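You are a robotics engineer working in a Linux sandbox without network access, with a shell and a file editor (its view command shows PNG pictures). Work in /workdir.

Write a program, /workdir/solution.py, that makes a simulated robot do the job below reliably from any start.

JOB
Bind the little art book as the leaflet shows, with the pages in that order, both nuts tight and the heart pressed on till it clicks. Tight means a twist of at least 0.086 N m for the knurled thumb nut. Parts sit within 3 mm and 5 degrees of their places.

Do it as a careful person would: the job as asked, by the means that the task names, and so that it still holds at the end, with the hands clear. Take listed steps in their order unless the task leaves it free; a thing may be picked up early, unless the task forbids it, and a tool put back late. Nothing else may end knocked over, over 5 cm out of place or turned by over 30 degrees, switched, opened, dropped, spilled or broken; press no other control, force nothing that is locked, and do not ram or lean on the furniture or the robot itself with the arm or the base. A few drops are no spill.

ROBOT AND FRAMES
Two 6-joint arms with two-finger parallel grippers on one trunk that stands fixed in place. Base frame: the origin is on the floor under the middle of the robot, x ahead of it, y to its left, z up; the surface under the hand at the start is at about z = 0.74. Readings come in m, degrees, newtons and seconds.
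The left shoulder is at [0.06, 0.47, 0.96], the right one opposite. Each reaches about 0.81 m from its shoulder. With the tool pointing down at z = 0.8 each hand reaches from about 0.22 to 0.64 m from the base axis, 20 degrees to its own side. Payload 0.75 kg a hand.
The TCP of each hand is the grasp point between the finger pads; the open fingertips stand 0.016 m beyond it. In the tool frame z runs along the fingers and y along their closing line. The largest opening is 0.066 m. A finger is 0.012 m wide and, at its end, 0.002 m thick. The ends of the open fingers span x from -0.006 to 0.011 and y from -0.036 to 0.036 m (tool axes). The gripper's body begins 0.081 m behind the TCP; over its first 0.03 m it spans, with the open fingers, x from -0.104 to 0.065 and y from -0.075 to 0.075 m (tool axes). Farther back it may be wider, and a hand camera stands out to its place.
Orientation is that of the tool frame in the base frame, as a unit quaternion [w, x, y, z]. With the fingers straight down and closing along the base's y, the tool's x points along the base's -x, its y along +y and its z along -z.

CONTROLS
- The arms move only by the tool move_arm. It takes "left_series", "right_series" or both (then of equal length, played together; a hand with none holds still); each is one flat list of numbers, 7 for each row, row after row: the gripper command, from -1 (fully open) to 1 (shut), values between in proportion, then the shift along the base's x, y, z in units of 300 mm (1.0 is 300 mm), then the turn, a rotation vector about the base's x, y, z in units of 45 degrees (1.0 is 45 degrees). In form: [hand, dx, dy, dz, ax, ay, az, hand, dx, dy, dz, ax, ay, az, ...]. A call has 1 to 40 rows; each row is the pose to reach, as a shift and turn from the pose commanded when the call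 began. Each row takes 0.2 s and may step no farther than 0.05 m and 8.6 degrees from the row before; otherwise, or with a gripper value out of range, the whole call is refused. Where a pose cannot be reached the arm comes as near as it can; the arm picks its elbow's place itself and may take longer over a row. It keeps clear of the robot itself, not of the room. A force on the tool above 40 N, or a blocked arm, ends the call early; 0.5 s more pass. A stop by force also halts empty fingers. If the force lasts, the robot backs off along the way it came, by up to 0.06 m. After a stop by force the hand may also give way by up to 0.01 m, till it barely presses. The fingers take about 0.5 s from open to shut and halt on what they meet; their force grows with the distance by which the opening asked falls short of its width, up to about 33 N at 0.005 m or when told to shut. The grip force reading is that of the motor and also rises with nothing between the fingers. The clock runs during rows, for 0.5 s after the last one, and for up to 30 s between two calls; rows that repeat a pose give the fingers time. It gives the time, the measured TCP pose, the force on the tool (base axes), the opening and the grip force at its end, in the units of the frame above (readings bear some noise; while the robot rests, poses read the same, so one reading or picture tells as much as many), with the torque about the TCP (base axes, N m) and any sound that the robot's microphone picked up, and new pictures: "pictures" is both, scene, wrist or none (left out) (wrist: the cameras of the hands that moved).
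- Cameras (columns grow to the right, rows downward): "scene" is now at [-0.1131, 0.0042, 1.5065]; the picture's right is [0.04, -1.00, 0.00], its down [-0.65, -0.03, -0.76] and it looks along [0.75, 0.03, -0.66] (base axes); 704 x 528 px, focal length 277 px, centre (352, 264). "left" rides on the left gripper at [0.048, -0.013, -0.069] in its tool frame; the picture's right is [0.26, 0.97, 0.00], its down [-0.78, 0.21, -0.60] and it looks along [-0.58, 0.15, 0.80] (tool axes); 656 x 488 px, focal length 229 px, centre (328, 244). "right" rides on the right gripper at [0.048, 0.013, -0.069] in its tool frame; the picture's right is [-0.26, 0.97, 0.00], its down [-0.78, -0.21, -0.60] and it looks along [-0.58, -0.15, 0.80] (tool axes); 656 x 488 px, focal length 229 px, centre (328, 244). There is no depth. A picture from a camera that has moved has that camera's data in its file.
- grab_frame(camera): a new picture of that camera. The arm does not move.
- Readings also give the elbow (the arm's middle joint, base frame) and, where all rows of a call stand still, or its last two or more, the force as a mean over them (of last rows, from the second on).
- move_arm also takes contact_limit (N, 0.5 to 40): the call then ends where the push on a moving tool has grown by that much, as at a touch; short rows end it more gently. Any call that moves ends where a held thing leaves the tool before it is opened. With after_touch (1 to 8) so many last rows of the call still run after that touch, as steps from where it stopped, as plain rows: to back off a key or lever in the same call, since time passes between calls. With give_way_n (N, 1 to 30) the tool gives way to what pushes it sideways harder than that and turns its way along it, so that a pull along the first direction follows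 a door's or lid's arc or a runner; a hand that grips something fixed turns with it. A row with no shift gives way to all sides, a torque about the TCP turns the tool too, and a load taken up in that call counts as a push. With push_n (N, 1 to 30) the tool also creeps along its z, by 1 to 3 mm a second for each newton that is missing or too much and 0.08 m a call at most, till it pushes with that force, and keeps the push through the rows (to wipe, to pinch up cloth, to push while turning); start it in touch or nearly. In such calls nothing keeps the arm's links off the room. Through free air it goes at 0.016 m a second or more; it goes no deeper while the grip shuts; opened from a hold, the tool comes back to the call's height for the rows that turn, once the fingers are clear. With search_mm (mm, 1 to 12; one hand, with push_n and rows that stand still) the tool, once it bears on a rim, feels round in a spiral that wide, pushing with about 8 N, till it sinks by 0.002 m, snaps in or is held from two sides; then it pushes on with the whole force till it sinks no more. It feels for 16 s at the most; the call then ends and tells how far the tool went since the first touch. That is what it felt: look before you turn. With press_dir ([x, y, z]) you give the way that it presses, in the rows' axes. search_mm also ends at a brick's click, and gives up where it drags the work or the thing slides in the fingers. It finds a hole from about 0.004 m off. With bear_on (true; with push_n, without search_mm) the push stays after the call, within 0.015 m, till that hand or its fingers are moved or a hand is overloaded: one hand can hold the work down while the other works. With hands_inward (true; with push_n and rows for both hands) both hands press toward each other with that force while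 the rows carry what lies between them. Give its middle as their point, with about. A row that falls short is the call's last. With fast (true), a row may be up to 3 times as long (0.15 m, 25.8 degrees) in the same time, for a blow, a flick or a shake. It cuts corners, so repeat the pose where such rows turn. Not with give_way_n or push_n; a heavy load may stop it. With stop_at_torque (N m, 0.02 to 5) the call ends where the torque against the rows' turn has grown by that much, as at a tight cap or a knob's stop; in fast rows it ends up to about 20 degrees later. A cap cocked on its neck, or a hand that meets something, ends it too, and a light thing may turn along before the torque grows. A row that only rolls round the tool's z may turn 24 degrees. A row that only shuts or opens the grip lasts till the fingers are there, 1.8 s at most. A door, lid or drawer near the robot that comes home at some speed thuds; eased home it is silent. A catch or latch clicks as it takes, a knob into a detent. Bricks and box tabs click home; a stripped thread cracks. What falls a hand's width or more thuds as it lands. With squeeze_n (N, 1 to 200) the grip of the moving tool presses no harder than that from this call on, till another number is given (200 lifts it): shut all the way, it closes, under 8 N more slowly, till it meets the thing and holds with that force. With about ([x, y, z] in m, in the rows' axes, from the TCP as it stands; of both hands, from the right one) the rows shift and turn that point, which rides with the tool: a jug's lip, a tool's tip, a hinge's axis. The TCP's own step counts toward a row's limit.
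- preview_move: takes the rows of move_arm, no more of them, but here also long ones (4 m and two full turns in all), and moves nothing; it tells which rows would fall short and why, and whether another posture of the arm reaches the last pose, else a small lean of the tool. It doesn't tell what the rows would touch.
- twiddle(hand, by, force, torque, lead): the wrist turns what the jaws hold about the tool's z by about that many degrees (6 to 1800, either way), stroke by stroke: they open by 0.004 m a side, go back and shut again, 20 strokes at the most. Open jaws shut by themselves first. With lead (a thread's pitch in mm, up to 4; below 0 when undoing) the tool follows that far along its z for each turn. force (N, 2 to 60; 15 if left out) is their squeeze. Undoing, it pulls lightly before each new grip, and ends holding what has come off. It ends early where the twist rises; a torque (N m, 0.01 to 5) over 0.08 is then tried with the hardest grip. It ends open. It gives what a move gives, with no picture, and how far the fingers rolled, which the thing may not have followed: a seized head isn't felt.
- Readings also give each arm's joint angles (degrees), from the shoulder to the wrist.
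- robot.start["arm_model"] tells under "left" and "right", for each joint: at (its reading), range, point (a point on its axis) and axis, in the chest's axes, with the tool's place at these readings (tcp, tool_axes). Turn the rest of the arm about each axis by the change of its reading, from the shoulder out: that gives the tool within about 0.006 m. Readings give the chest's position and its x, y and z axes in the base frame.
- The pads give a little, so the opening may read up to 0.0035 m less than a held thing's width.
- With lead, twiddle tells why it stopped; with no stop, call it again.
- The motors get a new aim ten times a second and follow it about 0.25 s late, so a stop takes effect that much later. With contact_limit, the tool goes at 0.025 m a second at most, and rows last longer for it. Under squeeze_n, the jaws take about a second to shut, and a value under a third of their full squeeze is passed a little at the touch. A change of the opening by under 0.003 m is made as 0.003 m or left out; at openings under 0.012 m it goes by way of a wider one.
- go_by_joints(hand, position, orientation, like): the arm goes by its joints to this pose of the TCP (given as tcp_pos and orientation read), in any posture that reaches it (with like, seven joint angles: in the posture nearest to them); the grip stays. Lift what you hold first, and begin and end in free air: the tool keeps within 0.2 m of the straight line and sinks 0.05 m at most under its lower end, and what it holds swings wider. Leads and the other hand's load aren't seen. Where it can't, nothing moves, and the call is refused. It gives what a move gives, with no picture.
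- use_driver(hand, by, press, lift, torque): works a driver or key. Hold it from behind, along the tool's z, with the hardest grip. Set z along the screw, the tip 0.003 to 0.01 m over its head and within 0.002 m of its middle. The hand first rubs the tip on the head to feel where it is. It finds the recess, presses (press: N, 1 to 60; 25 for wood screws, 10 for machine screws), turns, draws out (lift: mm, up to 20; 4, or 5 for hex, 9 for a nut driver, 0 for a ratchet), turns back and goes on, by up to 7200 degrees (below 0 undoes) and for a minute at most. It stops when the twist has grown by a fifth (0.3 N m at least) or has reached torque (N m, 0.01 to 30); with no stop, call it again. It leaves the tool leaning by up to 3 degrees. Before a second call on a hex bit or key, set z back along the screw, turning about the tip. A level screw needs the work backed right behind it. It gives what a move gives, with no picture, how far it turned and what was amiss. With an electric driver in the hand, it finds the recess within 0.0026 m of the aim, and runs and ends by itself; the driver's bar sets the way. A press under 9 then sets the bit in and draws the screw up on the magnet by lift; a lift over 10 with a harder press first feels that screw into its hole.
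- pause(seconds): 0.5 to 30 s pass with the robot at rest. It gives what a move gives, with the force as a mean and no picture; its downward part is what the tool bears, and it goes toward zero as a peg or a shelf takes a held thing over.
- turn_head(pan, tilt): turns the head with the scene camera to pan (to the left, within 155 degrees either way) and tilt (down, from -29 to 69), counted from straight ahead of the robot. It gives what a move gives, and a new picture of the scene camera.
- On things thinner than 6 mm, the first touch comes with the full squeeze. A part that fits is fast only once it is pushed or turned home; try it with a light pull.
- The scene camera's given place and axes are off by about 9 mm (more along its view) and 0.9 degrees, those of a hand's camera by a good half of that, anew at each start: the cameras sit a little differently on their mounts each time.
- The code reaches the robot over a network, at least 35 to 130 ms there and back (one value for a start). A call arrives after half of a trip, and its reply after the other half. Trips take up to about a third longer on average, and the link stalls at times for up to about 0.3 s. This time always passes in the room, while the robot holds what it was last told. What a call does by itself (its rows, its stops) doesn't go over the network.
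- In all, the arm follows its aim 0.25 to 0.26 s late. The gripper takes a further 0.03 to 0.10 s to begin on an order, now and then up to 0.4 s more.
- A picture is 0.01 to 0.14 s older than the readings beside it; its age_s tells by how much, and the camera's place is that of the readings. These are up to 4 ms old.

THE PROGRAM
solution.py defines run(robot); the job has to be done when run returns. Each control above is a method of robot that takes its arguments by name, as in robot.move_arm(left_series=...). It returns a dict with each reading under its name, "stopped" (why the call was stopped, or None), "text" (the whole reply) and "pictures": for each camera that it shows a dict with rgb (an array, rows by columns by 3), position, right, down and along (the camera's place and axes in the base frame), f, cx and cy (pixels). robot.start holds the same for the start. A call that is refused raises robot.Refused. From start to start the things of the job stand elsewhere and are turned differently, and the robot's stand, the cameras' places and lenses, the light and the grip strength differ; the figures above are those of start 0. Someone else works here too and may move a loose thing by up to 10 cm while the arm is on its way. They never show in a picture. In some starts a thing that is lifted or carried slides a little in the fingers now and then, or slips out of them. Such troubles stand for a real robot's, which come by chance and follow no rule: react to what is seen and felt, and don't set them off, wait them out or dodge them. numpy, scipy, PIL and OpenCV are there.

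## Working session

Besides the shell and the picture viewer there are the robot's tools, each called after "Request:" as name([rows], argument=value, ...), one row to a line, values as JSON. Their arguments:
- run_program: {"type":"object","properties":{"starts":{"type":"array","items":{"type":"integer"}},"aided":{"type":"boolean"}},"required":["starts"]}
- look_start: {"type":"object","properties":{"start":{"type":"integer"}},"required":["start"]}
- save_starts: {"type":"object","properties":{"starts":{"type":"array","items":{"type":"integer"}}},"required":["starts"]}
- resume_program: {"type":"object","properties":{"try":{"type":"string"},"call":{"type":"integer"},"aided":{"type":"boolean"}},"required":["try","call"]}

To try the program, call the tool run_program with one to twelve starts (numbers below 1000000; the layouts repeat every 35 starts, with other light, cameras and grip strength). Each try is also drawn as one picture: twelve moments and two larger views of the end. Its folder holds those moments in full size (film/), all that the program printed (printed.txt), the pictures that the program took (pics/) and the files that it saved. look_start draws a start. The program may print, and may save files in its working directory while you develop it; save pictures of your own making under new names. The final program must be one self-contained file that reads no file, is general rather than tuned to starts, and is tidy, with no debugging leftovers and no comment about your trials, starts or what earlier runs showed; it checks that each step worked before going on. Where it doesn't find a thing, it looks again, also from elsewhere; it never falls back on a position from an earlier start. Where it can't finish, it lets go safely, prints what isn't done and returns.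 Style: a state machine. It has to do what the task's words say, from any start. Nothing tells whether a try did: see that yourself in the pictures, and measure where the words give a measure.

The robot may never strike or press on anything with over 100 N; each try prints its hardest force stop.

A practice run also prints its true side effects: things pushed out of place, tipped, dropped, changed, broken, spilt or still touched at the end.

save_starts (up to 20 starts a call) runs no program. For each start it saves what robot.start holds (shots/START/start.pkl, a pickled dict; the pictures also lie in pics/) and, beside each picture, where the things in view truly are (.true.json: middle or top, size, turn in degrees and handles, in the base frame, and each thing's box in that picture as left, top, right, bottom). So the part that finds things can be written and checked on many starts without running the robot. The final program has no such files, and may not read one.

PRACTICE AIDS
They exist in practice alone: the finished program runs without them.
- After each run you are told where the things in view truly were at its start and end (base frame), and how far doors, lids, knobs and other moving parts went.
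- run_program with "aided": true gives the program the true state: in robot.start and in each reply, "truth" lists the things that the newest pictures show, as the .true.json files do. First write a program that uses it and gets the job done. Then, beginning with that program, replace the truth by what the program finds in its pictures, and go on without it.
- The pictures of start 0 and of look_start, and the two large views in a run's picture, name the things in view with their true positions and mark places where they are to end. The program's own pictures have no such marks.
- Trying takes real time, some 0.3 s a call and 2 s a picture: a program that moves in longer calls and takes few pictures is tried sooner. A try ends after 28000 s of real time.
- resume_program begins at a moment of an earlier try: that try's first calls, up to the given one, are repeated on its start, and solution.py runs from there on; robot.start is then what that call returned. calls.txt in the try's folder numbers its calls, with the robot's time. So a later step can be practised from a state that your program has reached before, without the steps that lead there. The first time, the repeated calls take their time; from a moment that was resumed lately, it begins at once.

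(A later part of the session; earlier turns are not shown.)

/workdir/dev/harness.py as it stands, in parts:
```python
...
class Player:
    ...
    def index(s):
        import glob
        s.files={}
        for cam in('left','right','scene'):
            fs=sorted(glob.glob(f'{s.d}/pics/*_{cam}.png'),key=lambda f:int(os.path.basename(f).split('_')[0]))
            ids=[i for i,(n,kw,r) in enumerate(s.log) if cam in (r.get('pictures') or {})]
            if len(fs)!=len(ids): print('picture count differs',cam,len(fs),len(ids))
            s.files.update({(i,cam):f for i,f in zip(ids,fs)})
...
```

Request:
run_program(starts=[9,10,16,0,7,3,15,19,11,17], aided=true)

```text
start 9: the program ran to its end; ended at 2205 s after 1467 calls; force stops 0; side effects: none; picture: runs/040_start9/film.png
truly, at the start (base frame, m): back cover middle [0.443, 0.082, 0.777], turned -146.0 degrees; painted page middle [0.434, 0.213, 0.756], turned -90.0 degrees; spacer strip middle [0.278, -0.276, 0.755], turned -92.0 degrees; painted page middle [0.339, 0.362, 0.756], turned -94.0 degrees; spacer strip middle [0.324, -0.278, 0.755], turned -92.0 degrees; painted page middle [0.421, -0.136, 0.756], turned -90.0 degrees; spacer strip middle [0.37, -0.28, 0.755], turned -92.0 degrees; painted page middle [0.539, 0.355, 0.756], turned -94.0 degrees; spacer strip middle [0.415, -0.281, 0.755], turned -92.0 degrees; painted page middle [0.321, -0.133, 0.756], turned -90.0 degrees; spacer strip middle [0.461, -0.283, 0.755], turned -92.0 degrees; painted page middle [0.334, 0.217, 0.756], turned -94.0 degrees; spacer strip middle [0.507, -0.285, 0.755], turned -92.0 degrees; painted page middle [0.439, 0.358, 0.756], turned -90.0 degrees; spacer strip middle [0.553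, -0.286, 0.755], turned -92.0 degrees; front cover middle [0.521, -0.14, 0.757], turned -92.0 degrees
truly, at the end (base frame, m): front cover middle [0.324, 0.08, 0.801], turned -121.0 degrees; knurled thumb nut middle [0.323, 0.039, 0.806], turned 160.0 degrees; knurled thumb nut middle [0.358, 0.101, 0.806], turned -43.0 degrees; resin heart middle [0.317, 0.084, 0.806], turned -120.0 degrees
The book is bound.

start 10: the program ran to its end; ended at 2441 s after 1725 calls; force stops 0; side effects: none; picture: runs/040_start10/film.png
truly, at the start (base frame, m): back cover middle [0.574, 0.01, 0.777], turned -129.0 degrees; painted page middle [0.43, 0.207, 0.756], turned -89.0 degrees; spacer strip middle [0.281, -0.285, 0.755], turned -91.0 degrees; painted page middle [0.333, 0.354, 0.756], turned -93.0 degrees; spacer strip middle [0.327, -0.286, 0.755], turned -91.0 degrees; painted page middle [0.422, -0.143, 0.756], turned -89.0 degrees; spacer strip middle [0.373, -0.287, 0.755], turned -91.0 degrees; painted page middle [0.533, 0.35, 0.756], turned -93.0 degrees; spacer strip middle [0.419, -0.288, 0.755], turned -91.0 degrees; painted page middle [0.322, -0.141, 0.756], turned -89.0 degrees; spacer strip middle [0.465, -0.289, 0.755], turned -91.0 degrees; painted page middle [0.33, 0.209, 0.756], turned -93.0 degrees; spacer strip middle [0.511, -0.29, 0.755], turned -91.0 degrees; painted page middle [0.433, 0.352, 0.756], turned -89.0 degrees; spacer strip middle [0.557, -0.291, 0.755], turned -91.0 degrees; front cover middle [0.522, -0.145, 0.757], turned -91.0 degrees
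truly, at the end (base frame, m): front cover middle [0.305, 0.07, 0.801], turned -104.0 degrees; knurled thumb nut middle [0.316, 0.029, 0.806], turned -99.0 degrees; knurled thumb nut middle [0.333, 0.099, 0.806], turned 102.0 degrees; resin heart middle [0.298, 0.072, 0.806], turned -104.0 degrees
The book is bound.

start 16: the program ran to its end; ended at 2129 s after 1471 calls; force stops 0; side effects: none; picture: runs/040_start16/film.png
truly, at the start (base frame, m): back cover middle [0.525, 0.179, 0.777], turned -143.0 degrees; painted page middle [0.386, 0.369, 0.756], turned -84.0 degrees; spacer strip middle [0.279, -0.134, 0.755], turned -86.0 degrees; painted page middle [0.278, 0.507, 0.756], turned -88.0 degrees; spacer strip middle [0.325, -0.131, 0.755], turned -86.0 degrees; painted page middle [0.408, 0.019, 0.756], turned -84.0 degrees; spacer strip middle [0.371, -0.128, 0.755], turned -86.0 degrees; painted page middle [0.477, 0.52, 0.756], turned -88.0 degrees; spacer strip middle [0.417, -0.125, 0.755], turned -86.0 degrees; painted page middle [0.308, 0.013, 0.756], turned -84.0 degrees; spacer strip middle [0.463, -0.122, 0.755], turned -86.0 degrees; painted page middle [0.287, 0.363, 0.756], turned -88.0 degrees; spacer strip middle [0.509, -0.12, 0.755], turned -86.0 degrees; painted page middle [0.378, 0.513, 0.756], turned -84.0 degrees; spacer strip middle [0.555, -0.117, 0.755], turned -86.0 degrees; front cover middle [0.508, 0.026, 0.757], turned -86.0 degrees
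truly, at the end (base frame, m): front cover middle [0.319, 0.139, 0.801], turned -136.0 degrees; knurled thumb nut middle [0.358, 0.149, 0.806], turned -108.0 degrees; knurled thumb nut middle [0.306, 0.099, 0.806], turned 135.0 degrees; resin heart middle [0.313, 0.144, 0.806], turned -136.0 degrees; binding board middle [0.397, 0.194, 0.746], turned -86.0 degrees
The book is bound.

start 0: the program ran to its end; ended at 3075 s after 2225 calls; force stops 0; side effects: none; picture: runs/040_start0/film.png
truly, at the start (base frame, m): back cover middle [0.631, 0.186, 0.777], turned -95.0 degrees; painted page middle [0.528, 0.272, 0.756], turned -87.0 degrees; spacer strip middle [0.401, -0.226, 0.755], turned -89.0 degrees; painted page middle [0.424, 0.415, 0.756], turned -91.0 degrees; spacer strip middle [0.447, -0.225, 0.755], turned -89.0 degrees; painted page middle [0.536, -0.078, 0.756], turned -87.0 degrees; spacer strip middle [0.493, -0.224, 0.755], turned -89.0 degrees; painted page middle [0.624, 0.42, 0.756], turned -91.0 degrees; spacer strip middle [0.539, -0.223, 0.755], turned -89.0 degrees; painted page middle [0.436, -0.08, 0.756], turned -87.0 degrees; spacer strip middle [0.585, -0.221, 0.755], turned -89.0 degrees; painted page middle [0.428, 0.27, 0.756], turned -91.0 degrees; spacer strip middle [0.631, -0.22, 0.755], turned -89.0 degrees; painted page middle [0.524, 0.417, 0.756], turned -87.0 degrees; spacer strip middle [0.677, -0.219, 0.755], turned -89.0 degrees; front cover middle [0.636, -0.075, 0.757], turned -89.0 degrees
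truly, at the end (base frame, m): front cover middle [0.467, 0.153, 0.801], turned -129.0 degrees; knurled thumb nut middle [0.505, 0.169, 0.806], turned 177.0 degrees; knurled thumb nut middle [0.46, 0.112, 0.806], turned 152.0 degrees; resin heart middle [0.461, 0.158, 0.806], turned -129.0 degrees
The book is bound.

start 7: the program ran to its end; ended at 2290 s after 1539 calls; force stops 0; side effects: none; picture: runs/040_start7/film.png
truly, at the start (base frame, m): back cover middle [0.375, 0.269, 0.777], turned -82.0 degrees; painted page middle [0.388, 0.425, 0.756], turned -90.0 degrees; spacer strip middle [0.237, -0.066, 0.755], turned -92.0 degrees; painted page middle [0.292, 0.572, 0.756], turned -94.0 degrees; spacer strip middle [0.283, -0.068, 0.755], turned -92.0 degrees; painted page middle [0.379, 0.075, 0.756], turned -90.0 degrees; spacer strip middle [0.329, -0.069, 0.755], turned -92.0 degrees; painted page middle [0.492, 0.567, 0.756], turned -94.0 degrees; spacer strip middle [0.375, -0.07, 0.755], turned -92.0 degrees; painted page middle [0.279, 0.078, 0.756], turned -90.0 degrees; spacer strip middle [0.421, -0.071, 0.755], turned -92.0 degrees; painted page middle [0.288, 0.428, 0.756], turned -94.0 degrees; spacer strip middle [0.467, -0.072, 0.755], turned -92.0 degrees; painted page middle [0.392, 0.57, 0.756], turned -90.0 degrees; spacer strip middle [0.513, -0.074, 0.755], turned -92.0 degrees; front cover middle [0.479, 0.072, 0.757], turned -92.0 degrees
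truly, at the end (base frame, m): front cover middle [0.353, 0.287, 0.801], turned -95.0 degrees; knurled thumb nut middle [0.37, 0.25, 0.806], turned 149.0 degrees; knurled thumb nut middle [0.375, 0.321, 0.806], turned -147.0 degrees; resin heart middle [0.345, 0.288, 0.806], turned -95.0 degrees; binding board middle [0.384, 0.25, 0.746], turned -92.0 degrees
The book is bound.

start 3: the program ran to its end; ended at 888 s after 605 calls; force stops 0; side effects: none; picture: runs/040_start3/film.png
truly, at the start (base frame, m): back cover middle [0.418, 0.041, 0.777], turned -106.0 degrees; painted page middle [0.434, 0.214, 0.756], turned -87.0 degrees; spacer strip middle [0.304, -0.283, 0.755], turned -89.0 degrees; painted page middle [0.331, 0.357, 0.756], turned -91.0 degrees; spacer strip middle [0.35, -0.283, 0.755], turned -89.0 degrees; painted page middle [0.44, -0.136, 0.756], turned -87.0 degrees; spacer strip middle [0.396, -0.282, 0.755], turned -89.0 degrees; painted page middle [0.531, 0.361, 0.756], turned -91.0 degrees; spacer strip middle [0.442, -0.281, 0.755], turned -89.0 degrees; painted page middle [0.34, -0.138, 0.756], turned -87.0 degrees; spacer strip middle [0.488, -0.28, 0.755], turned -89.0 degrees; painted page middle [0.334, 0.212, 0.756], turned -91.0 degrees; spacer strip middle [0.534, -0.279, 0.755], turned -89.0 degrees; painted page middle [0.431, 0.359, 0.756], turned -87.0 degrees; spacer strip middle [0.58, -0.279, 0.755], turned -89.0 degrees; front cover middle [0.54, -0.134, 0.757], turned -89.0 degrees
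truly, at the end (base frame, m): back cover middle [0.316, 0.041, 0.777], turned -88.0 degrees; painted page middle [0.315, 0.041, 0.755], turned -88.0 degrees; spacer strip middle [0.304, -0.283, 0.755], turned -89.0 degrees; painted page middle [0.315, 0.041, 0.762], turned -88.0 degrees; spacer strip middle [0.35, -0.283, 0.755], turned -89.0 degrees; painted page middle [0.315, 0.04, 0.768], turned -88.0 degrees; spacer strip middle [0.396, -0.282, 0.755], turned -89.0 degrees; painted page middle [0.316, 0.041, 0.774], turned -88.0 degrees; painted page middle [0.273, -0.075, 0.752], turned -92.0 degrees; spacer strip middle [0.336, 0.041, 0.776], turned -88.0 degrees; painted page middle [0.334, 0.212, 0.756], turned -91.0 degrees; painted page middle [0.431, 0.359, 0.756], turned -87.0 degrees; front cover middle [0.54, -0.134, 0.757], turned -89.0 degrees; knurled thumb nut middle [0.273, 0.259, 0.752], turned -1.0 degrees; knurled thumb nut middle [0.51, 0.09, 0.752], turned -127.0 degrees; resin heart middle [0.269, -0.18, 0.749], turned 176.0 degrees
The yellow page cannot be found. Not done: yellow page, green page, red page, spacer, spacer, spacer, front cover, nut, nut, heart.

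start 15: the program ran to its end; ended at 2694 s after 1819 calls; force stops 0; side effects: none; picture: runs/040_start15/film.png
truly, at the start (base frame, m): back cover middle [0.522, 0.206, 0.777], turned 175.0 degrees; painted page middle [0.395, 0.326, 0.756], turned -91.0 degrees; spacer strip middle [0.232, -0.161, 0.755], turned -93.0 degrees; painted page middle [0.302, 0.476, 0.756], turned -95.0 degrees; spacer strip middle [0.277, -0.163, 0.755], turned -93.0 degrees; painted page middle [0.377, -0.023, 0.756], turned -91.0 degrees; spacer strip middle [0.323, -0.166, 0.755], turned -93.0 degrees; painted page middle [0.502, 0.466, 0.756], turned -95.0 degrees; spacer strip middle [0.369, -0.168, 0.755], turned -93.0 degrees; painted page middle [0.277, -0.018, 0.756], turned -91.0 degrees; spacer strip middle [0.415, -0.171, 0.755], turned -93.0 degrees; painted page middle [0.295, 0.331, 0.756], turned -95.0 degrees; spacer strip middle [0.461, -0.173, 0.755], turned -93.0 degrees; painted page middle [0.402, 0.471, 0.756], turned -91.0 degrees; spacer strip middle [0.507, -0.175, 0.755], turned -93.0 degrees; front cover middle [0.477, -0.028, 0.757], turned -93.0 degrees
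truly, at the end (base frame, m): spacer strip middle [0.294, 0.091, 0.794], turned 73.0 degrees; front cover middle [0.275, 0.099, 0.801], turned -108.0 degrees; knurled thumb nut middle [0.283, 0.058, 0.806], turned 174.0 degrees; knurled thumb nut middle [0.304, 0.126, 0.805], turned -59.0 degrees; resin heart middle [0.208, 0.055, 0.749], turned -161.0 degrees
No hand can take the heart where it lies. Not done: heart.

start 19: the program ran to its end; ended at 2338 s after 1628 calls; force stops 0; side effects: none; picture: runs/040_start19/film.png
truly, at the start (base frame, m): back cover middle [0.503, 0.22, 0.777], turned -78.0 degrees; painted page middle [0.446, 0.385, 0.756], turned -89.0 degrees; spacer strip middle [0.301, -0.108, 0.755], turned -91.0 degrees; painted page middle [0.348, 0.531, 0.756], turned -93.0 degrees; spacer strip middle [0.347, -0.109, 0.755], turned -91.0 degrees; painted page middle [0.441, 0.035, 0.756], turned -89.0 degrees; spacer strip middle [0.393, -0.11, 0.755], turned -91.0 degrees; painted page middle [0.548, 0.528, 0.756], turned -93.0 degrees; spacer strip middle [0.439, -0.11, 0.755], turned -91.0 degrees; painted page middle [0.341, 0.036, 0.756], turned -89.0 degrees; spacer strip middle [0.485, -0.111, 0.755], turned -91.0 degrees; painted page middle [0.346, 0.386, 0.756], turned -93.0 degrees; spacer strip middle [0.531, -0.112, 0.755], turned -91.0 degrees; painted page middle [0.448, 0.53, 0.756], turned -89.0 degrees; spacer strip middle [0.577, -0.112, 0.755], turned -91.0 degrees; front cover middle [0.541, 0.033, 0.757], turned -91.0 degrees
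truly, at the end (base frame, m): front cover middle [0.406, 0.252, 0.801], turned -118.0 degrees; knurled thumb nut middle [0.44, 0.274, 0.806], turned -121.0 degrees; knurled thumb nut middle [0.407, 0.211, 0.806], turned -109.0 degrees; resin heart middle [0.399, 0.255, 0.806], turned -118.0 degrees; binding board middle [0.443, 0.209, 0.746], turned -91.0 degrees
The book is bound.

start 11: the program ran to its end; ended at 2434 s after 1679 calls; force stops 0; side effects: none; picture: runs/040_start11/film.png
truly, at the start (base frame, m): back cover middle [0.533, 0.158, 0.777], turned 13.0 degrees; painted page middle [0.385, 0.23, 0.756], turned -89.0 degrees; spacer strip middle [0.241, -0.264, 0.755], turned -91.0 degrees; painted page middle [0.287, 0.376, 0.756], turned -93.0 degrees; spacer strip middle [0.287, -0.264, 0.755], turned -91.0 degrees; painted page middle [0.381, -0.12, 0.756], turned -89.0 degrees; spacer strip middle [0.333, -0.265, 0.755], turned -91.0 degrees; painted page middle [0.487, 0.373, 0.756], turned -93.0 degrees; spacer strip middle [0.379, -0.265, 0.755], turned -91.0 degrees; painted page middle [0.281, -0.119, 0.756], turned -89.0 degrees; spacer strip middle [0.425, -0.266, 0.755], turned -91.0 degrees; painted page middle [0.285, 0.231, 0.756], turned -93.0 degrees; spacer strip middle [0.471, -0.267, 0.755], turned -91.0 degrees; painted page middle [0.387, 0.375, 0.756], turned -89.0 degrees; spacer strip middle [0.517, -0.267, 0.755], turned -91.0 degrees; front cover middle [0.481, -0.122, 0.757], turned -91.0 degrees
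truly, at the end (base frame, m): front cover middle [0.3, 0.03, 0.801], turned -164.0 degrees; knurled thumb nut middle [0.271, 0.0, 0.806], turned -17.0 degrees; knurled thumb nut middle [0.339, 0.021, 0.806], turned -90.0 degrees; resin heart middle [0.298, 0.037, 0.806], turned -163.0 degrees
The book is bound.

start 17: the program ran to its end; ended at 2056 s after 1468 calls; force stops 0; side effects: none; picture: runs/040_start17/film.png
truly, at the start (base frame, m): back cover middle [0.569, 0.348, 0.777], turned -172.0 degrees; painted page middle [0.446, 0.414, 0.756], turned -89.0 degrees; spacer strip middle [0.299, -0.079, 0.755], turned -91.0 degrees; painted page middle [0.348, 0.56, 0.756], turned -93.0 degrees; spacer strip middle [0.345, -0.08, 0.755], turned -91.0 degrees; painted page middle [0.439, 0.064, 0.756], turned -89.0 degrees; spacer strip middle [0.391, -0.08, 0.755], turned -91.0 degrees; painted page middle [0.548, 0.557, 0.756], turned -93.0 degrees; spacer strip middle [0.437, -0.081, 0.755], turned -91.0 degrees; painted page middle [0.339, 0.066, 0.756], turned -89.0 degrees; spacer strip middle [0.483, -0.082, 0.755], turned -91.0 degrees; painted page middle [0.346, 0.416, 0.756], turned -93.0 degrees; spacer strip middle [0.529, -0.083, 0.755], turned -91.0 degrees; painted page middle [0.448, 0.559, 0.756], turned -89.0 degrees; spacer strip middle [0.575, -0.084, 0.755], turned -91.0 degrees; front cover middle [0.539, 0.062, 0.757], turned -91.0 degrees
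truly, at the end (base frame, m): front cover middle [0.382, 0.285, 0.801], turned -98.0 degrees; knurled thumb nut middle [0.397, 0.246, 0.806], turned 168.0 degrees; knurled thumb nut middle [0.406, 0.318, 0.806], turned -136.0 degrees; resin heart middle [0.374, 0.286, 0.806], turned -98.0 degrees; binding board middle [0.442, 0.239, 0.746], turned -91.0 degrees
The book is bound.
```

```bash
cd /workdir; grep -c SETBACK runs/040*/notes.txt; grep -h -H SETBACK runs/040*/notes.txt | cut -c10-160; tail -42 runs/040_start3/notes.txt | grep -v "  home " | cut -c1-170
```

```text
runs/040_start0/notes.txt:9
runs/040_start10/notes.txt:4
runs/040_start11/notes.txt:3
runs/040_start15/notes.txt:7
runs/040_start16/notes.txt:4
runs/040_start17/notes.txt:3
runs/040_start19/notes.txt:3
runs/040_start3/notes.txt:1
runs/040_start7/notes.txt:2
runs/040_start9/notes.txt:2
start0/notes.txt:SETBACK SET_DOWN Setback('something lies under the pink page') 
start0/notes.txt:SETBACK SET_DOWN Setback('something lies under the pink page') 
start0/notes.txt:SETBACK SET_DOWN Setback('something lies under the pink page') 
start0/notes.txt:SETBACK SET_DOWN Setback('something lies under the pink page') 
start0/notes.txt:SETBACK SET_DOWN Setback('something lies under the pink page') 
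start0/notes.txt:SETBACK SET_DOWN Setback('something lies under the pink page') 
start0/notes.txt:SETBACK SCREW Setback('the nut does not go over the post') 
start0/notes.txt:SETBACK TIGHTEN Setback('a move was cut short: stopped in row 4 (left hand): the held thing left the tool; the commanded pose is now t
start0/notes.txt:SETBACK TIGHTEN Setback('a move was cut short: stopped in row 4 (left hand): the held thing left the tool; the commanded pose is now t
start10/notes.txt:SETBACK TIGHTEN Setback('a move was cut short: stopped in row 10 (left hand): the held thing left the tool; the commanded pose is now
start10/notes.txt:SETBACK TIGHTEN Setback('a move was cut short: stopped in row 3 (left hand): the held thing left the tool; the commanded pose is now 
start10/notes.txt:SETBACK TIGHTEN Setback('a move was cut short: stopped in row 3 (left hand): the held thing left the tool; the commanded pose is now 
start10/notes.txt:SETBACK TIGHTEN Setback('a move was cut short: stopped in row 4 (left hand): the held thing left the tool; the commanded pose is now 
start11/notes.txt:SETBACK TIGHTEN Setback('the book is not where it was') 
start11/notes.txt:SETBACK TIGHTEN Setback('a move was cut short: stopped in row 4 (left hand): the held thing left the tool; the commanded pose is now 
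start11/notes.txt:SETBACK TIGHTEN Setback('a move was cut short: stopped in row 4 (left hand): the held thing left the tool; the commanded pose is now 
start15/notes.txt:SETBACK PICK Setback('a move was cut short: stopped in row 4 (left hand): the held thing left the tool; the commanded pose is now the
start15/notes.txt:SETBACK PICK Setback('there is no room for the hand') 
start15/notes.txt:SETBACK PICK Setback('a move was cut short: stopped in row 4 (left hand): the held thing left the tool; the commanded pose is now the
start15/notes.txt:SETBACK TIGHTEN Setback('a move was cut short: stopped in row 10 (left hand): the held thing left the tool; the commanded pose is now
start15/notes.txt:SETBACK TIGHTEN Setback('a move was cut short: stopped in row 10 (left hand): the held thing left the tool; the commanded pose is now
start15/notes.txt:SETBACK TIGHTEN Setback('a move was cut short: stopped in row 4 (left hand): the held thing left the tool; the commanded pose is now 
start15/notes.txt:SETBACK TIGHTEN Setback('a move was cut short: stopped in row 4 (left hand): the held thing left the tool; the commanded pose is now 
start16/notes.txt:SETBACK TIGHTEN Setback('a move was cut short: stopped in row 9 (left hand): the held thing left the tool; the commanded pose is now 
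start16/notes.txt:SETBACK TIGHTEN Setback('a move was cut short: stopped in row 4 (left hand): the held thing left the tool; the commanded pose is now 
start16/notes.txt:SETBACK TIGHTEN Setback('a move was cut short: stopped in row 4 (left hand): the held thing left the tool; the commanded pose is now 
start16/notes.txt:SETBACK TIGHTEN Setback('a move was cut short: stopped in row 4 (left hand): the held thing left the tool; the commanded pose is now 
start17/notes.txt:SETBACK TIGHTEN Setback('a move was cut short: stopped in row 10 (left hand): the held thing left the tool; the commanded pose is now
start17/notes.txt:SETBACK TIGHTEN Setback('a move was cut short: stopped in row 4 (left hand): the held thing left the tool; the commanded pose is now 
start17/notes.txt:SETBACK TIGHTEN Setback('a move was cut short: stopped in row 4 (left hand): the held thing left the tool; the commanded pose is now 
start19/notes.txt:SETBACK SCREW Setback('the nut does not go over the post') 
start19/notes.txt:SETBACK TIGHTEN Setback('a move was cut short: stopped in row 4 (left hand): the held thing left the tool; the commanded pose is now 
start19/notes.txt:SETBACK TIGHTEN Setback('a move was cut short: stopped in row 4 (left hand): the held thing left the tool; the commanded pose is now 
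start3/notes.txt:SETBACK THREAD Setback('a move was cut short: stopped in row 9 (right hand): the held thing left the tool; the commanded pose is now t
start7/notes.txt:SETBACK TIGHTEN Setback('a move was cut short: stopped in row 1 (left hand): the held thing left the tool; the commanded pose is now t
start7/notes.txt:SETBACK TIGHTEN Setback('a move was cut short: stopped in row 4 (left hand): the held thing left the tool; the commanded pose is now t
start9/notes.txt:SETBACK TIGHTEN Setback('a move was cut short: stopped in row 4 (left hand): the held thing left the tool; the commanded pose is now t
start9/notes.txt:SETBACK TIGHTEN Setback('a move was cut short: stopped in row 4 (left hand): the held thing left the tool; the commanded pose is now t
PLAN yellow page right by_drag [278.11 -73.03 751.25] [317.02 -73.77 760.47] 2.9
@ 481 LOOK 447
   examine yellow page 2 90 0.52 [5.42 0.59] [297.79 -73.38 755.48] [ 13.57  -2.34 -91.65]
@ 487 SEARCH 453
   examine heart 6 110 0.59 [2.41] [ 272.15 -180.52  753.65] [ -3.05  17.62 176.38]
   examine yellow page 6 302 0.69 [5.78 1.07] [297.67 -73.42 755.62] [ 13.88  -2.36 -91.71]
  searched 0.12 7 []
@ 502 LOCATE 467
   examine spacer 2 127 0.88 [2.5  2.87] [340.62  42.98 777.13] [ 0.71  0.14 92.2 ]
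  located [-0.13  0.2  -0.87] [-0.17  0.71  0.08]
@ 508 PLAN 472
PLAN yellow page right by_drag [278.26 -73.03 750.83] [317.08 -73.8  760.42] 5.07
@ 508 LOOK 473
   examine yellow page 2 83 0.46 [5.23 0.72] [297.73 -73.46 755.79] [ 13.37  -2.53 -91.67]
@ 514 SEARCH 481
   examine heart 5 95 0.62 [2.13] [ 272.03 -180.78  753.37] [ -3.15  17.12 176.52]
   examine yellow page 6 285 0.59 [5.88 0.95] [297.69 -73.52 755.75] [ 13.53  -2.37 -91.65]
   examine yellow page 6 285 0.59 [5.88 0.95] [297.69 -73.52 755.75] [ 13.53  -2.37 -91.65]
  searched 0.12 7 ['yellow page']
   examine spacer 6 386 0.88 [2.5  2.87] [340.77  42.95 777.54] [-0.15 -0.15 92.14]
   examine spacer 6 379 0.9 [6.85 3.29] [ 310.15 -281.29  757.08] [-0.13  0.01 91.17]
   examine spacer 6 389 0.89 [5.85 2.96] [ 356.09 -280.36  757.05] [-0.92 -0.11 91.2 ]
   examine spacer 6 367 0.92 [5.82 3.38] [ 402.08 -279.33  756.94] [-0.23 -0.04 91.25]
   examine heart 6 88 0.51 [2.28] [ 272.25 -180.44  754.21] [ -4.73  17.14 176.51]
   examine yellow page 6 285 0.59 [5.88 0.95] [297.69 -73.52 755.75] [ 13.53  -2.37 -91.65]
   examine yellow page 6 285 0.59 [5.88 0.95] [297.69 -73.52 755.75] [ 13.53  -2.37 -91.65]
  searched 0.25 13 ['yellow page']
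   examine spacer 6 382 0.87 [2.5  2.87] [340.78  42.94 777.54] [ 0.02 -0.15 92.14]
   examine green page 6 389 0.89 [6.87 1.99] [357.33 213.64 755.45] [  0.15   0.07 -90.79]
   examine red page 6 375 0.91 [5.64 1.98] [453.99 362.22 755.6 ] [ -0.19   0.06 -86.61]
   examine spacer 6 400 0.88 [6.75 3.34] [ 310.12 -281.36  757.15] [-0.03 -0.   91.19]
   examine spacer 6 391 0.94 [7.59 2.91] [ 356.01 -280.47  757.14] [-0.78 -0.1  91.17]
   examine spacer 6 320 0.89 [7.18 3.33] [ 401.97 -279.48  756.97] [-0.41  0.01 91.25]
   examine front cover 6 232 0.73 [2.32 2.06 2.06 2.05] [ 564.73 -130.76  756.14] [  0.86  -0.15 -88.84]
   examine nut 6 131 0.76 [2.72] [514.25  93.33 757.24] [-2.97  4.53 17.03]
   examine nut 6 136 0.76 [2.84] [276.01 260.71 757.83] [-2.21 -0.49  0.01]
   examine heart 6 93 0.54 [2.28] [ 272.28 -180.43  754.37] [ -5.53  17.46 176.65]
   examine yellow page 6 279 0.58 [5.88 0.95] [297.69 -73.53 755.74] [ 13.53  -2.39 -91.65]
   examine yellow page 6 279 0.58 [5.88 0.95] [297.69 -73.53 755.74] [ 13.53  -2.39 -91.65]
  searched 0.9 31 ['yellow page']
@ 604 FINISH 582
@ 605 DONE 586
```

View /workdir/runs/040_start3/film.png

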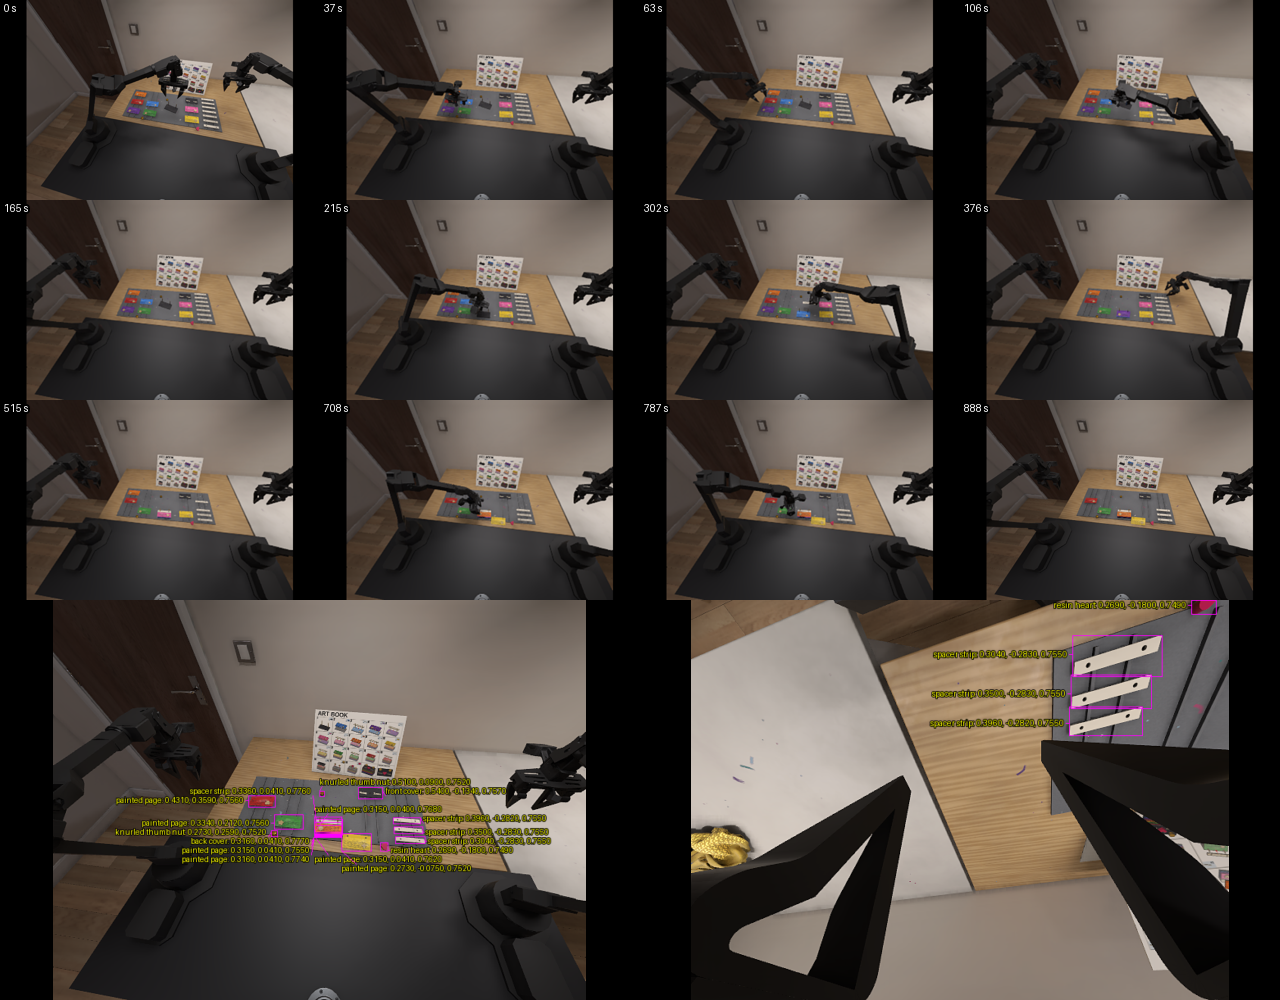

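```bash
cd /workdir; grep -v "  home " runs/040_start3/notes.txt | grep -B14 -A16 SETBACK | cut -c1-150; echo ======; grep -v "  home \|homed\|examine\|  book" runs/040_start9/notes.txt | sed -n '/PLAN nut.*direct/,$p' | head -90 | cut -c1-150
```

```text
@ 442 PLAN 420
PLAN yellow page right direct [ 344.95 -135.76  755.5 ] [340.26  43.74 783.5 ] 0.0
@ 442 LOOK 420
   examine yellow page 2 134 0.88 [4.22 1.67] [ 364.95 -134.6   755.12] [  0.15   0.04 -86.82]
  seen [ 0.04  0.05 -0.38] [ 0.04 -0.15 -0.01]
@ 447 PICK 423
    homed right 1.5 [0.94 0.07 0.43] [ 0.38 -0.21 -0.15]
  sunk -0.18 [0.39 0.9  0.18]
  gripped 57.3 12.9
  lifted 57.3
@ 458 THREAD 429
  in hand 50 0.62 [ 1.16  0.17 -0.15 -0.08 -0.03 -1.15]
  beside 81.34 [-24.  24.  20.] 0.0
   STOPPED stopped in row 9 (right hand): the held thing left the tool; the commanded pose is now the measured one []
SETBACK THREAD Setback('a move was cut short: stopped in row 9 (right hand): the held thing left the tool; the commanded pose is now the measured one'
@ 460 RECOVER 432
@ 463 SEARCH 433
   examine spacer 4 216 0.87 [2.5  2.55] [340.88  43.02 776.99] [ 0.47  0.33 92.07]
   examine yellow page 4 242 0.79 [6.21 1.42] [297.57 -73.4  755.86] [ 13.35  -2.16 -91.6 ]
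  searched 0.12 4 []
@ 476 LOCATE 443
   examine spacer 2 127 0.89 [2.5  2.85] [340.75  42.78 777.1 ] [ 0.97 -0.03 92.12]
  located [-0.13 -0.24 -0.9 ] [-0.01  0.97  0.06]
@ 481 PLAN 446
PLAN yellow page right by_drag [278.11 -73.03 751.25] [317.02 -73.77 760.47] 2.9
@ 481 LOOK 447
   examine yellow page 2 90 0.52 [5.42 0.59] [297.79 -73.38 755.48] [ 13.57  -2.34 -91.65]
@ 487 SEARCH 453
   examine heart 6 110 0.59 [2.41] [ 272.15 -180.52  753.65] [ -3.05  17.62 176.38]
   examine yellow page 6 302 0.69 [5.78 1.07] [297.67 -73.42 755.62] [ 13.88  -2.36 -91.71]
  searched 0.12 7 []
======
PLAN nut left direct [352.55 149.39 757.24] [325.34  99.19 813.  ] 0.01
@ 754 LOOK 737
  seen [-3.93  1.8  -0.63] [ 0.17 -5.51 -0.  ]
@ 759 PICK 740
  sunk -1.34 [ 1.09 -0.93  1.34]
  gripped 19.9 23.7
  lifted 19.9
@ 771 SCREW 748
  in hand 14 0.88 [-1.37  0.14 -1.79 -0.    0.   -0.  ]
  beside 23.32 [ 0. 12. 20.] 0.0
  in hand 12 0.75 [-1.1  -0.08 -2.45  0.   -0.    0.  ]
  posts [0.65] [ 0.11 -0.44  0.  ] -0.12
  probe 0 5 [0.33 3.89 0.19] 4.38 [-1.4  0.5  9. ]
  probe 0 0 [-0.16 -0.3  -0.04] 3.29 [-1.3  0.4  8.6]
  probe 2.2 0 [ 2.34 -0.59  2.14] 3.2 [-0.3  1.5  6.5]
  started [ 2.54 -3.24 -3.31]
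@ 809 PLAN 819
@ 809 TIGHTEN 819
  nut 30 0.47 [-36.37  -0.52  13.8 ] 315
@ 828 PLAN 875
@ 828 TIGHTEN 875
  nut 27 0.42 [-35.74   0.04  14.43] 630
@ 847 PLAN 921
@ 847 TIGHTEN 921
  nut 30 0.47 [-35.87  -0.96  12.85] 945
@ 866 PLAN 978
@ 866 TIGHTEN 978
  nut 31 0.48 [-36.37  -0.03  11.9 ] 1260
@ 886 PLAN 1018
@ 886 TIGHTEN 1018
  nut 33 0.52 [-36.46  -0.2   11.4 ] 1574
  truth released [('front', -94.0, 801.0, 41), ('knurl', -138.0, 807.0, 3)]
@ 909 PLAN 1057
@ 909 TIGHTEN 1057
  nut 37 0.58 [-36.44  -0.27  10.53] 1889
  truth released [('front', -94.0, 801.0, 42)]
@ 930 PLAN 1100
@ 930 TIGHTEN 1100
  nut 30 0.47 [-35.94   0.07  10.14] 2205
  truth gripped [('front', -94.0, 801.0, 43), ('knurl', -93.0, 806.0, 4)]
  firm 2250 0.13 [ 1.1 -1.7 16.3] 19.7 [330.94  99.61 816.13]
  firm 2295 0.13 [ 1.7 -2.6 16.5] 19.7 [331.28  99.21 815.9 ]
  firm 2340 0.13 [ 1.6 -2.5 18.1] 19.5 [331.09  98.41 815.73]
  firm 2385 0.17 [ 3.7 -2.3 17.7] 19.5 [329.95  97.64 815.48]
  firm 2400 0.14 [ 2.1 -0.7 19. ] 19.5 [329.44  97.75 815.39]
  firm 2415 0.12 [ 1.2 -2.3 18.5] 19.7 [328.95  97.87 815.49]
  firm 2430 0.14 [ 1.  -1.8 18.7] 19.7 [328.47  98.18 815.4 ]
  firm 2445 0.14 [ 0.1 -1.2 19.6] 19.7 [328.27  98.58 815.3 ]
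  firm 2460 0.18 [ 0.  -0.1 19. ] 19.7 [328.1   98.99 815.22]
  firm 2475 0.16 [ 0.4 -1.2 19.9] 19.7 [327.74  99.39 815.24]
  firm 2490 0.09 [ 1.6 -1.5 20.3] 19.7 [327.63  99.89 815.14]
  firm 2505 0.21 [ 1.1 -2.2 18.8] 19.7 [327.92 100.27 814.94]
  firm 2520 0.32 [ 1.3 -0.6 17.9] 19.7 [328.26 100.58 814.92]
  truth turned [('front', -96.0, 801.0, 41)]
  truth released [('front', -96.0, 801.0, 42)]
@ 978 PLAN 1238
@ 978 TIGHTEN 1238
  nut 36 0.56 [-35.5    0.28  10.49] 2520
  truth gripped [('front', -96.0, 801.0, 42), ('knurl', -35.0, 806.0, 3)]
  firm 2535 0.2 [ 1.7 -2.9 16.4] 19.7 [329.05  98.93 815.37]
  firm 2550 0.25 [ 1.3 -2.8 17.1] 19.3 [328.06  97.01 815.47]
  firm 2565 0.2 [ 0.2 -2.1 18.8] 18.7 [326.2   95.54 815.4 ]
  firm 2580 0.18 [-1.  -2.3 20.5] 17.0 [323.67  94.81 815.37]
  truth turned [('front', -97.0, 801.0, 33), ('knurl', 65.0, 746.0, 287), ('knurl', -36.0, 805.0, 8)]
  truth released [('front', -96.0, 801.0, 31), ('knurl', -31.0, 806.0, 10)]
@ 1009 LOCATE 1296
  located [-2.64  3.32 -1.95] [-1.22  0.7  -0.18]
@ 1014 PLAN 1299
PLAN nut left by_stop [605.91  48.58 752.49] [391.24 108.12 759.38] 3.13
@ 1014 LOOK 1312
  seen [ 0.41 -0.26 -2.04] [  2.03 -10.1   -0.74]
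@ 1019 PLAN 1318
PLAN nut left by_stop [606.32  48.31 750.44] [326.1  -49.86 758.11] 3.17
@ 1019 LOOK 1336
  seen [-0.04  0.04 -0.2 ] [-0.68 -1.56 -0.05]
@ 1024 PICK 1341
  sunk -0.55 [ 0.93 -0.32  0.55]
  gripped 19.9 24.2
  lifted 19.9
@ 1038 SET_DOWN 1346
  in hand 12 0.67 [-2.41 -0.11  0.09  0.01 -0.01 -0.  ]
  set down 0.16
@ 1048 PLAN 1354
PLAN nut left direct [326.1  -49.86 757.24] [319.63  32.31 813.  ] 0.56
@ 1048 LOOK 1355
  seen [-1.35  1.91  1.69] [-5.15  0.43 -0.  ]
@ 1053 PICK 1359
  sunk 0.21 [-0.28 -0.43 -0.21]
  gripped 19.9 23.7
  lifted 19.9
```

```bash
cd /workdir; cat > dev/u4.py <<'EOF'
import re,glob,sys,ast,numpy as np
for f in sorted(glob.glob(f'/workdir/runs/{sys.argv[1]}*/notes.txt')):
    print(f.split('/')[-2]); line=''; last=None
    for l in open(f):
        if l.startswith('  truth'):
            tag=l.split()[1]; T=ast.literal_eval(re.sub(r'np\.\w+\(([^)]*)\)',r'\1',l[l.index('['):])); fr=[t for t in T if t[0]=='front']; n=[t for t in T if t[0]=='knurl' and t[3]<16]
            v=f"{(n[0][1]-fr[0][1])%360:.0f}" if n and fr else '?'
            if tag=='gripped': line='  ['+v+']'
            elif line: line+=f' {tag[0]}[{v}]'+(f'c{fr[0][1]:.0f}' if fr and tag=='released' else '')
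            if tag=='released' and line: print(line); line=''
        elif l.startswith('  firm'):
            w=l.replace('[',' ').replace(']',' ').split()
            if int(w[1])>2470: line+=f" {w[1]}:{w[2][1:]}"+('' if float(w[6])>19 else f'({w[6]})')
        elif l.startswith('SETBACK TIGHTEN'): print(line,'POP' if 'left the tool' in l else l[16:60]); line=''
        elif l.startswith('  started'): print('  -- nut')
EOF
python3 dev/u4.py 040
```

```text
040_start0
  -- nut
  [?] 2477:.11 2492:.11 2507:.12 2522:.16 t[?] r[?]c-97
  [?] 2537:.1 2552:.17 2567:.14 2582:.11 t[307] r[309]c-97
  [?] 2597:.14 2612:.14 2627:.37 2642:.26 t[294] r[295]c-97
  -- nut
  [139] t[?] r[?]c-123
  [?] POP
  [?] 2471:.26(18.3) 2486:.21(16.6) POP
  [?] 2501:.27 2516:.38 2531:.24 2546:.19(17.6) 2561:.08(15.8) t[?] r[?]c-129
040_start10
  -- nut
  [100] 2479:.16 2494:.31 2509:.33 2524:.35 t[?] r[?]c-89
  [190] 2539:.21 2554:.19 2569:.1(18.7) 2584:.19(17.2) t[189] r[189]c-89
  [189] 2599:.18 2614:.19 2629:.07(18.3) 2644:.18(16.6) t[189] r[189]c-89
  [189] 2659:.27 2674:.18 2689:.14(18.7) 2704:.15(17.2) t[189] r[193]c-90
  -- nut
  [?] POP
  [?] POP
  [?] POP
  [?] 2471:.36 2486:.31 2501:.24(18.7) 2516:.17(16.8) POP
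  [5] 2531:.37 2546:.22 2561:.25 2576:.15(17.8) t[?] r[?]c-104
040_start11
  -- nut
  [332] 2479:.12 2494:.31 2509:.3 2524:.19 t[68] r[68]c-93
  [68] 2539:.35 2554:.31 2569:.23(18.9) 2584:.29(17.5) t[68] r[68]c-95
  -- nut
  [351] t[146] r[146]c-153
 Setback('the book is not where it was') 

  [146] POP
  [147] 2478:.2 2493:.18(18.0) 2508:.18(16.3) POP
  [147] 2523:.25 2538:.13 2553:.15(18.5) 2568:.07(16.8) t[?] r[?]c-159
  [148] 2583:.33 2598:.18 2613:.25 2628:.24(18.9) t[?] r[?]c-164
040_start15
  -- nut
  [250] 2475:.14 2490:.11 2505:.13 2520:.13 t[?] r[?]c-93
  [315] 2535:.09 2550:.11 2565:.13 2580:.1 t[261] r[273]c-93
  [277] 2595:.12 2610:.09 2625:.1 2640:.13 t[224] r[230]c-93
  [233] 2655:.09 2670:.14 2685:.09 2700:.13 t[181] r[185]c-92
  [186] 2715:.15 2730:.11 2745:.09 2760:.07 t[138] r[143]c-90
  [145] 2775:.14 2790:.06 2805:.13 2820:.17 t[95] r[101]c-90
  [102] 2835:.15 2850:.15 2865:.21 2880:.14 t[55] r[62]c-90
  [64] 2895:.15 2910:.23 2925:.31 2940:.12(18.6) t[48] r[54]c-91
  -- nut
  [205] t[?] r[?]c-104
  [282] POP
  [?] POP
  [?] POP
  [?] 2477:.11 2492:.35 2507:.16(18.9) 2522:.18(17.8) POP
  [?] 2537:.07 2552:.05 2567:.29 2582:.25 t[?] r[?]c-106
  [?] 2597:.26 2612:.25 2627:.23(19.0) 2642:.2(17.8) t[?] r[?]c-108
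040_start16
  -- nut
  [297] 2479:.07 2494:.08 2509:.3 2524:.26 t[?] r[?]c-87
  [19] 2539:.27 2554:.4 2569:.34 2584:.32(18.5) t[19] r[20]c-96
  -- nut
  [?] t[?] POP
  [273] POP
  [?] 2485:.07(16.3) POP
  [?] 2500:.23 2515:.34 2530:.09(19.0) 2545:.12(17.8) POP
  [?] 2560:.22 2575:.31 2590:.03(18.5) 2605:.04(16.8) t[?] r[?]c-135
  [?] 2620:.27 2635:.29 2650:.09(18.7) 2665:.14(17.3) t[?] r[?]c-137
040_start17
  -- nut
  [263] 2480:.16 2495:.12 2510:.12 2525:.21 t[320] r[323]c-89
  [324] 2540:.28 2555:.31 2570:.23(18.8) 2585:.13(17.5) t[320] r[321]c-90
  -- nut
  [96] POP
  [309] POP
  [303] 2472:.27 2487:.22 2502:.21(17.9) 2517:.11(16.1) POP
  [270] 2532:.23 2547:.28 2562:.13 2577:.21(18.2) t[?] r[?]c-98
040_start19
  -- nut
  [273] 2481:.11 2496:.07 2511:.11 2526:.36 t[343] r[?]c-88
  [344] 2541:.23 2556:.29 2571:.16(17.8) 2586:.22(16.1) t[343] r[347]c-88
  -- nut
  [?] t[?] r[?]c-112
  [9] POP
  [8] 2480:.34 2495:.25(18.4) 2510:.23(16.9) POP
  [8] 2525:.25 2540:.34 2555:.3 2570:.24(18.1) t[?] r[?]c-118
040_start3
040_start7
  -- nut
  [215] 2485:.12 2500:.12 2515:.24 2530:.29 t[?] r[?]c-72
  [294] 2545:.34 2560:.34 2575:.29(18.3) 2590:.23(16.8) t[294] r[296]c-72
  -- nut
  [?] t[?] r[?]c-91
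  [?] POP
  [246] 2479:.17 2494:.19(18.3) 2509:.13(16.8) POP
  [251] 2524:.31 2539:.24 2554:.15(18.9) 2569:.2(17.7) t[?] r[?]c-95
040_start9
  -- nut
  [1] 2475:.16 2490:.09 2505:.21 2520:.32 t[?] r[?]c-96
  [61] 2535:.2 2550:.25 2565:.2(18.7) 2580:.18(17.0) t[61] r[65]c-96
  -- nut
  [?] t[279] r[282]c-113
  [?] POP
  [?] 2485:.14(18.7) 2500:.17(17.0) POP
  [?] 2515:.31 2530:.18 2545:.21 2560:.26(18.7) t[?] r[?]c-120
```

```bash
cd /workdir; for s in 9 19 11; do echo == $s; awk '/started/{n++} n==2' runs/040_start$s/notes.txt | grep "  nut\|firm\|truth\|STOPPED\|started" | head -${N:-22} | cut -c1-130 | sed 's/the commanded.*//'; done; grep -h "probe\|started" runs/040*/notes.txt | awk '/probe/{s=s" ("$2","$3")"; split($0,a,"[][]"); split(a[2],b," "); s=s b[3]} /started/{print s; s=""}'
```

```text
== 9
  started [ 1.48 -1.19 -2.69]
  nut 33 0.52 [36.35 -0.08 14.77] 316
  nut 34 0.53 [36.73  0.71 16.  ] 632
  nut 33 0.52 [36.32  0.25 14.09] 947
  nut 31 0.48 [36.46  0.92 14.64] 1263
  nut 29 0.45 [35.99 -0.02 11.71] 1578
  truth released [('front', -96.0, 801.0, 39)]
  nut 34 0.53 [36.43 -0.15 12.02] 1893
   STOPPED stopped in row 16 (left hand): the torque grew by the amount asked; 
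  truth released [('front', -96.0, 801.0, 41), ('knurl', 42.0, 807.0, 1), ('knurl', -28.0, 806.0, 71)]
  nut 33 0.52 [36.37 -0.19 11.75] 2065
  truth gripped [('front', -96.0, 800.0, 40)]
  firm 2110 0.12 [ 0.1  0.  18.2] 19.9 [325.91  26.88 816.19]
  firm 2155 0.17 [ 0.9 -2.5 17.4] 19.7 [325.58  26.97 816.05]
  firm 2200 0.08 [ 0.4 -1.3 18.1] 19.9 [325.35  26.88 815.93]
  firm 2245 0.21 [-0.6 -0.5 18.2] 19.9 [324.71  26.72 815.78]
  firm 2290 0.37 [ 0.5 -2.9 18.2] 20.2 [323.6   26.52 815.44]
  firm 2335 0.37 [-2.6  0.2 23. ] 19.9 [316.65  25.4  815.43]
  firm 2380 0.29 [-0.4  3.5 23.8] 17.8 [318.43  31.83 815.65]
  truth turned [('front', -112.0, 800.0, 34), ('knurl', 167.0, 806.0, 15), ('knurl', -46.0, 806.0, 70)]
  truth released [('front', -113.0, 800.0, 36), ('knurl', 169.0, 806.0, 15), ('knurl', -43.0, 806.0, 73)]
  nut 33 0.52 [36.08 -0.03 10.37] 2380
== 19
  started [ 1.02 -1.86 -1.18]
  nut 39 0.61 [35.25 -0.53 14.38] 316
  nut 41 0.64 [35.45 -0.49 14.27] 632
  nut 43 0.67 [35.95 -0.76 14.13] 948
  nut 42 0.66 [35.68 -0.81 13.52] 1263
  nut 36 0.56 [35.8  -0.5  12.16] 1578
  truth released [('front', -91.0, 801.0, 35), ('knurl', -99.0, 806.0, 67)]
  nut 41 0.64 [35.58 -0.49 10.82] 1893
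   STOPPED stopped in row 15 (left hand): the torque grew by the amount asked; 
  truth released [('front', -92.0, 801.0, 34), ('knurl', -100.0, 806.0, 67), ('knurl', 137.0, 807.0, 6)]
  nut 35 0.55 [35.55 -0.55 10.62] 2045
  truth gripped [('front', -92.0, 801.0, 34)]
  firm 2090 0.07 [ 2.3 -1.8 15.9] 19.6 [409.81 206.75 816.7 ]
  firm 2135 0.09 [ 1.1 -1.5 15.5] 19.6 [409.69 206.85 816.6 ]
  firm 2180 0.1 [ 1.2 -0.6 17.1] 19.6 [409.39 206.83 816.3 ]
  firm 2225 0.13 [ 2.2 -1.  16.6] 19.6 [408.71 206.71 816.32]
  firm 2270 0.15 [ 2.3 -1.8 18.7] 19.6 [408.3  206.9  816.02]
  firm 2315 0.21 [-0.3 -2.1 18.9] 19.8 [404.14 204.24 815.96]
  firm 2360 0.46 [-0.1  1.1 18.8] 19.6 [404.47 207.82 815.9 ]
  truth turned [('front', -112.0, 800.0, 36), ('knurl', -115.0, 806.0, 72)]
  truth released [('front', -112.0, 801.0, 37), ('knurl', -115.0, 806.0, 73)]
  nut 39 0.61 [36.32 -0.   10.7 ] 2360
== 11
  started [-0.42  0.82 -1.81]
  nut 42 0.66 [36.37  0.8  16.76] 316
  nut 41 0.64 [36.07  0.68 15.95] 632
  nut 45 0.7 [36.12  0.78 15.98] 947
  nut 39 0.61 [36.25  0.53 14.52] 1263
  nut 37 0.58 [36.14  0.58 13.76] 1578
  truth released [('front', -94.0, 801.0, 44), ('knurl', 62.0, 807.0, 7), ('knurl', -23.0, 806.0, 71)]
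  nut 44 0.69 [35.8   0.71 14.1 ] 1893
   STOPPED stopped in row 15 (right hand): the torque grew by the amount asked; 
  truth released [('front', -94.0, 801.0, 46), ('knurl', -102.0, 807.0, 6)]
  nut 45 0.7 [36.06  0.53 13.  ] 2058
  truth gripped [('front', -94.0, 801.0, 45), ('knurl', -103.0, 807.0, 6)]
  firm 2103 0.06 [ 0.4  2.9 15.4] 19.7 [287.8   -1.58 816.38]
  firm 2148 0.04 [-0.4  0.9 19.7] 19.7 [287.79  -1.39 816.17]
  firm 2193 0.14 [ 0.3  1.4 19.7] 19.7 [288.08  -1.61 816.09]
  firm 2238 0.17 [ 1.4  1.1 20.9] 19.7 [288.26  -2.09 816.33]
  firm 2283 0.46 [ 0.  -0.4 21. ] 20.1 [286.5   -2.88 816.07]
  firm 2328 0.52 [-0.2 -1.  18.4] 18.5 [284.56  -2.88 815.93]
  firm 2373 0.69 [-0.6 -5.6 21.3] 18.5 [285.43  -6.09 815.94]
  truth turned [('front', -152.0, 800.0, 33), ('knurl', -6.0, 806.0, 9), ('knurl', -81.0, 806.0, 64)]
  truth released [('front', -153.0, 800.0, 29), ('knurl', -7.0, 806.0, 14), ('knurl', -82.0, 806.0, 58)]
  nut 41 0.64 [36.57  0.45 10.99] 2373
 (0,5)-0.01 (0,0)0.06 (2.2,0)-0.09 (-2.2,0)-0.15 (1.1,2)0.06 (-1.1,-2)-0.07 (-1.1,2)0.03 (1.1,-2)-0.15 (4.4,0)-0.09 (-4.4,0)-0.18 (0,5)-0.27 (0,0)-0.17 (2.2,0)-0.19 (-2.2,0)-0.15 (1.1,2)-0.03 (-1.1,-2)0.27 (-1.1,2)-0.41 (1.1,-2)-0.6 (4.4,0)1.8
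 (0,5)0.82 (0,0)1.83
 (0,5)-0.45 (0,0)0.14 (2.2,0)1.94
 (0,5)-1.73 (0,0)-0.32 (2.2,0)0.02 (-2.2,0)-0.15 (1.1,2)-0.2 (-1.1,-2)0.14 (-1.1,2)-0.19 (1.1,-2)-0.35 (4.4,0)1.82
 (0,5)-0.08 (0,0)2.35
 (0,5)-0.88 (0,0)2.52
 (0,5)-0.48 (0,0)2.06
 (0,5)-0.78 (0,0)-0.1 (2.2,0)1.99
 (0,5)-0.68 (0,0)2.13
 (0,5)-0.59 (0,0)2.14
 (0,5)0.62 (0,0)2.17
 (0,5)-1.29 (0,0)2.11
 (0,5)-0.15 (0,0)2.2
 (0,5)-1.1 (0,0)0.25 (2.2,0)-0.2 (-2.2,0)0.15 (1.1,2)-0.2 (-1.1,-2)-0.26 (-1.1,2)-0.38 (1.1,-2)-0.31 (4.4,0)-0.23 (-4.4,0)-0.11 (0,5)-1.59 (0,0)2.09
 (0,5)1.37 (0,0)-0.46 (2.2,0)-0.24 (-2.2,0)1.68
 (0,5)-0.76 (0,0)1.81
 (0,5)0.19 (0,0)-0.04 (2.2,0)2.14
 (0,5)-0.31 (0,0)2.09
```

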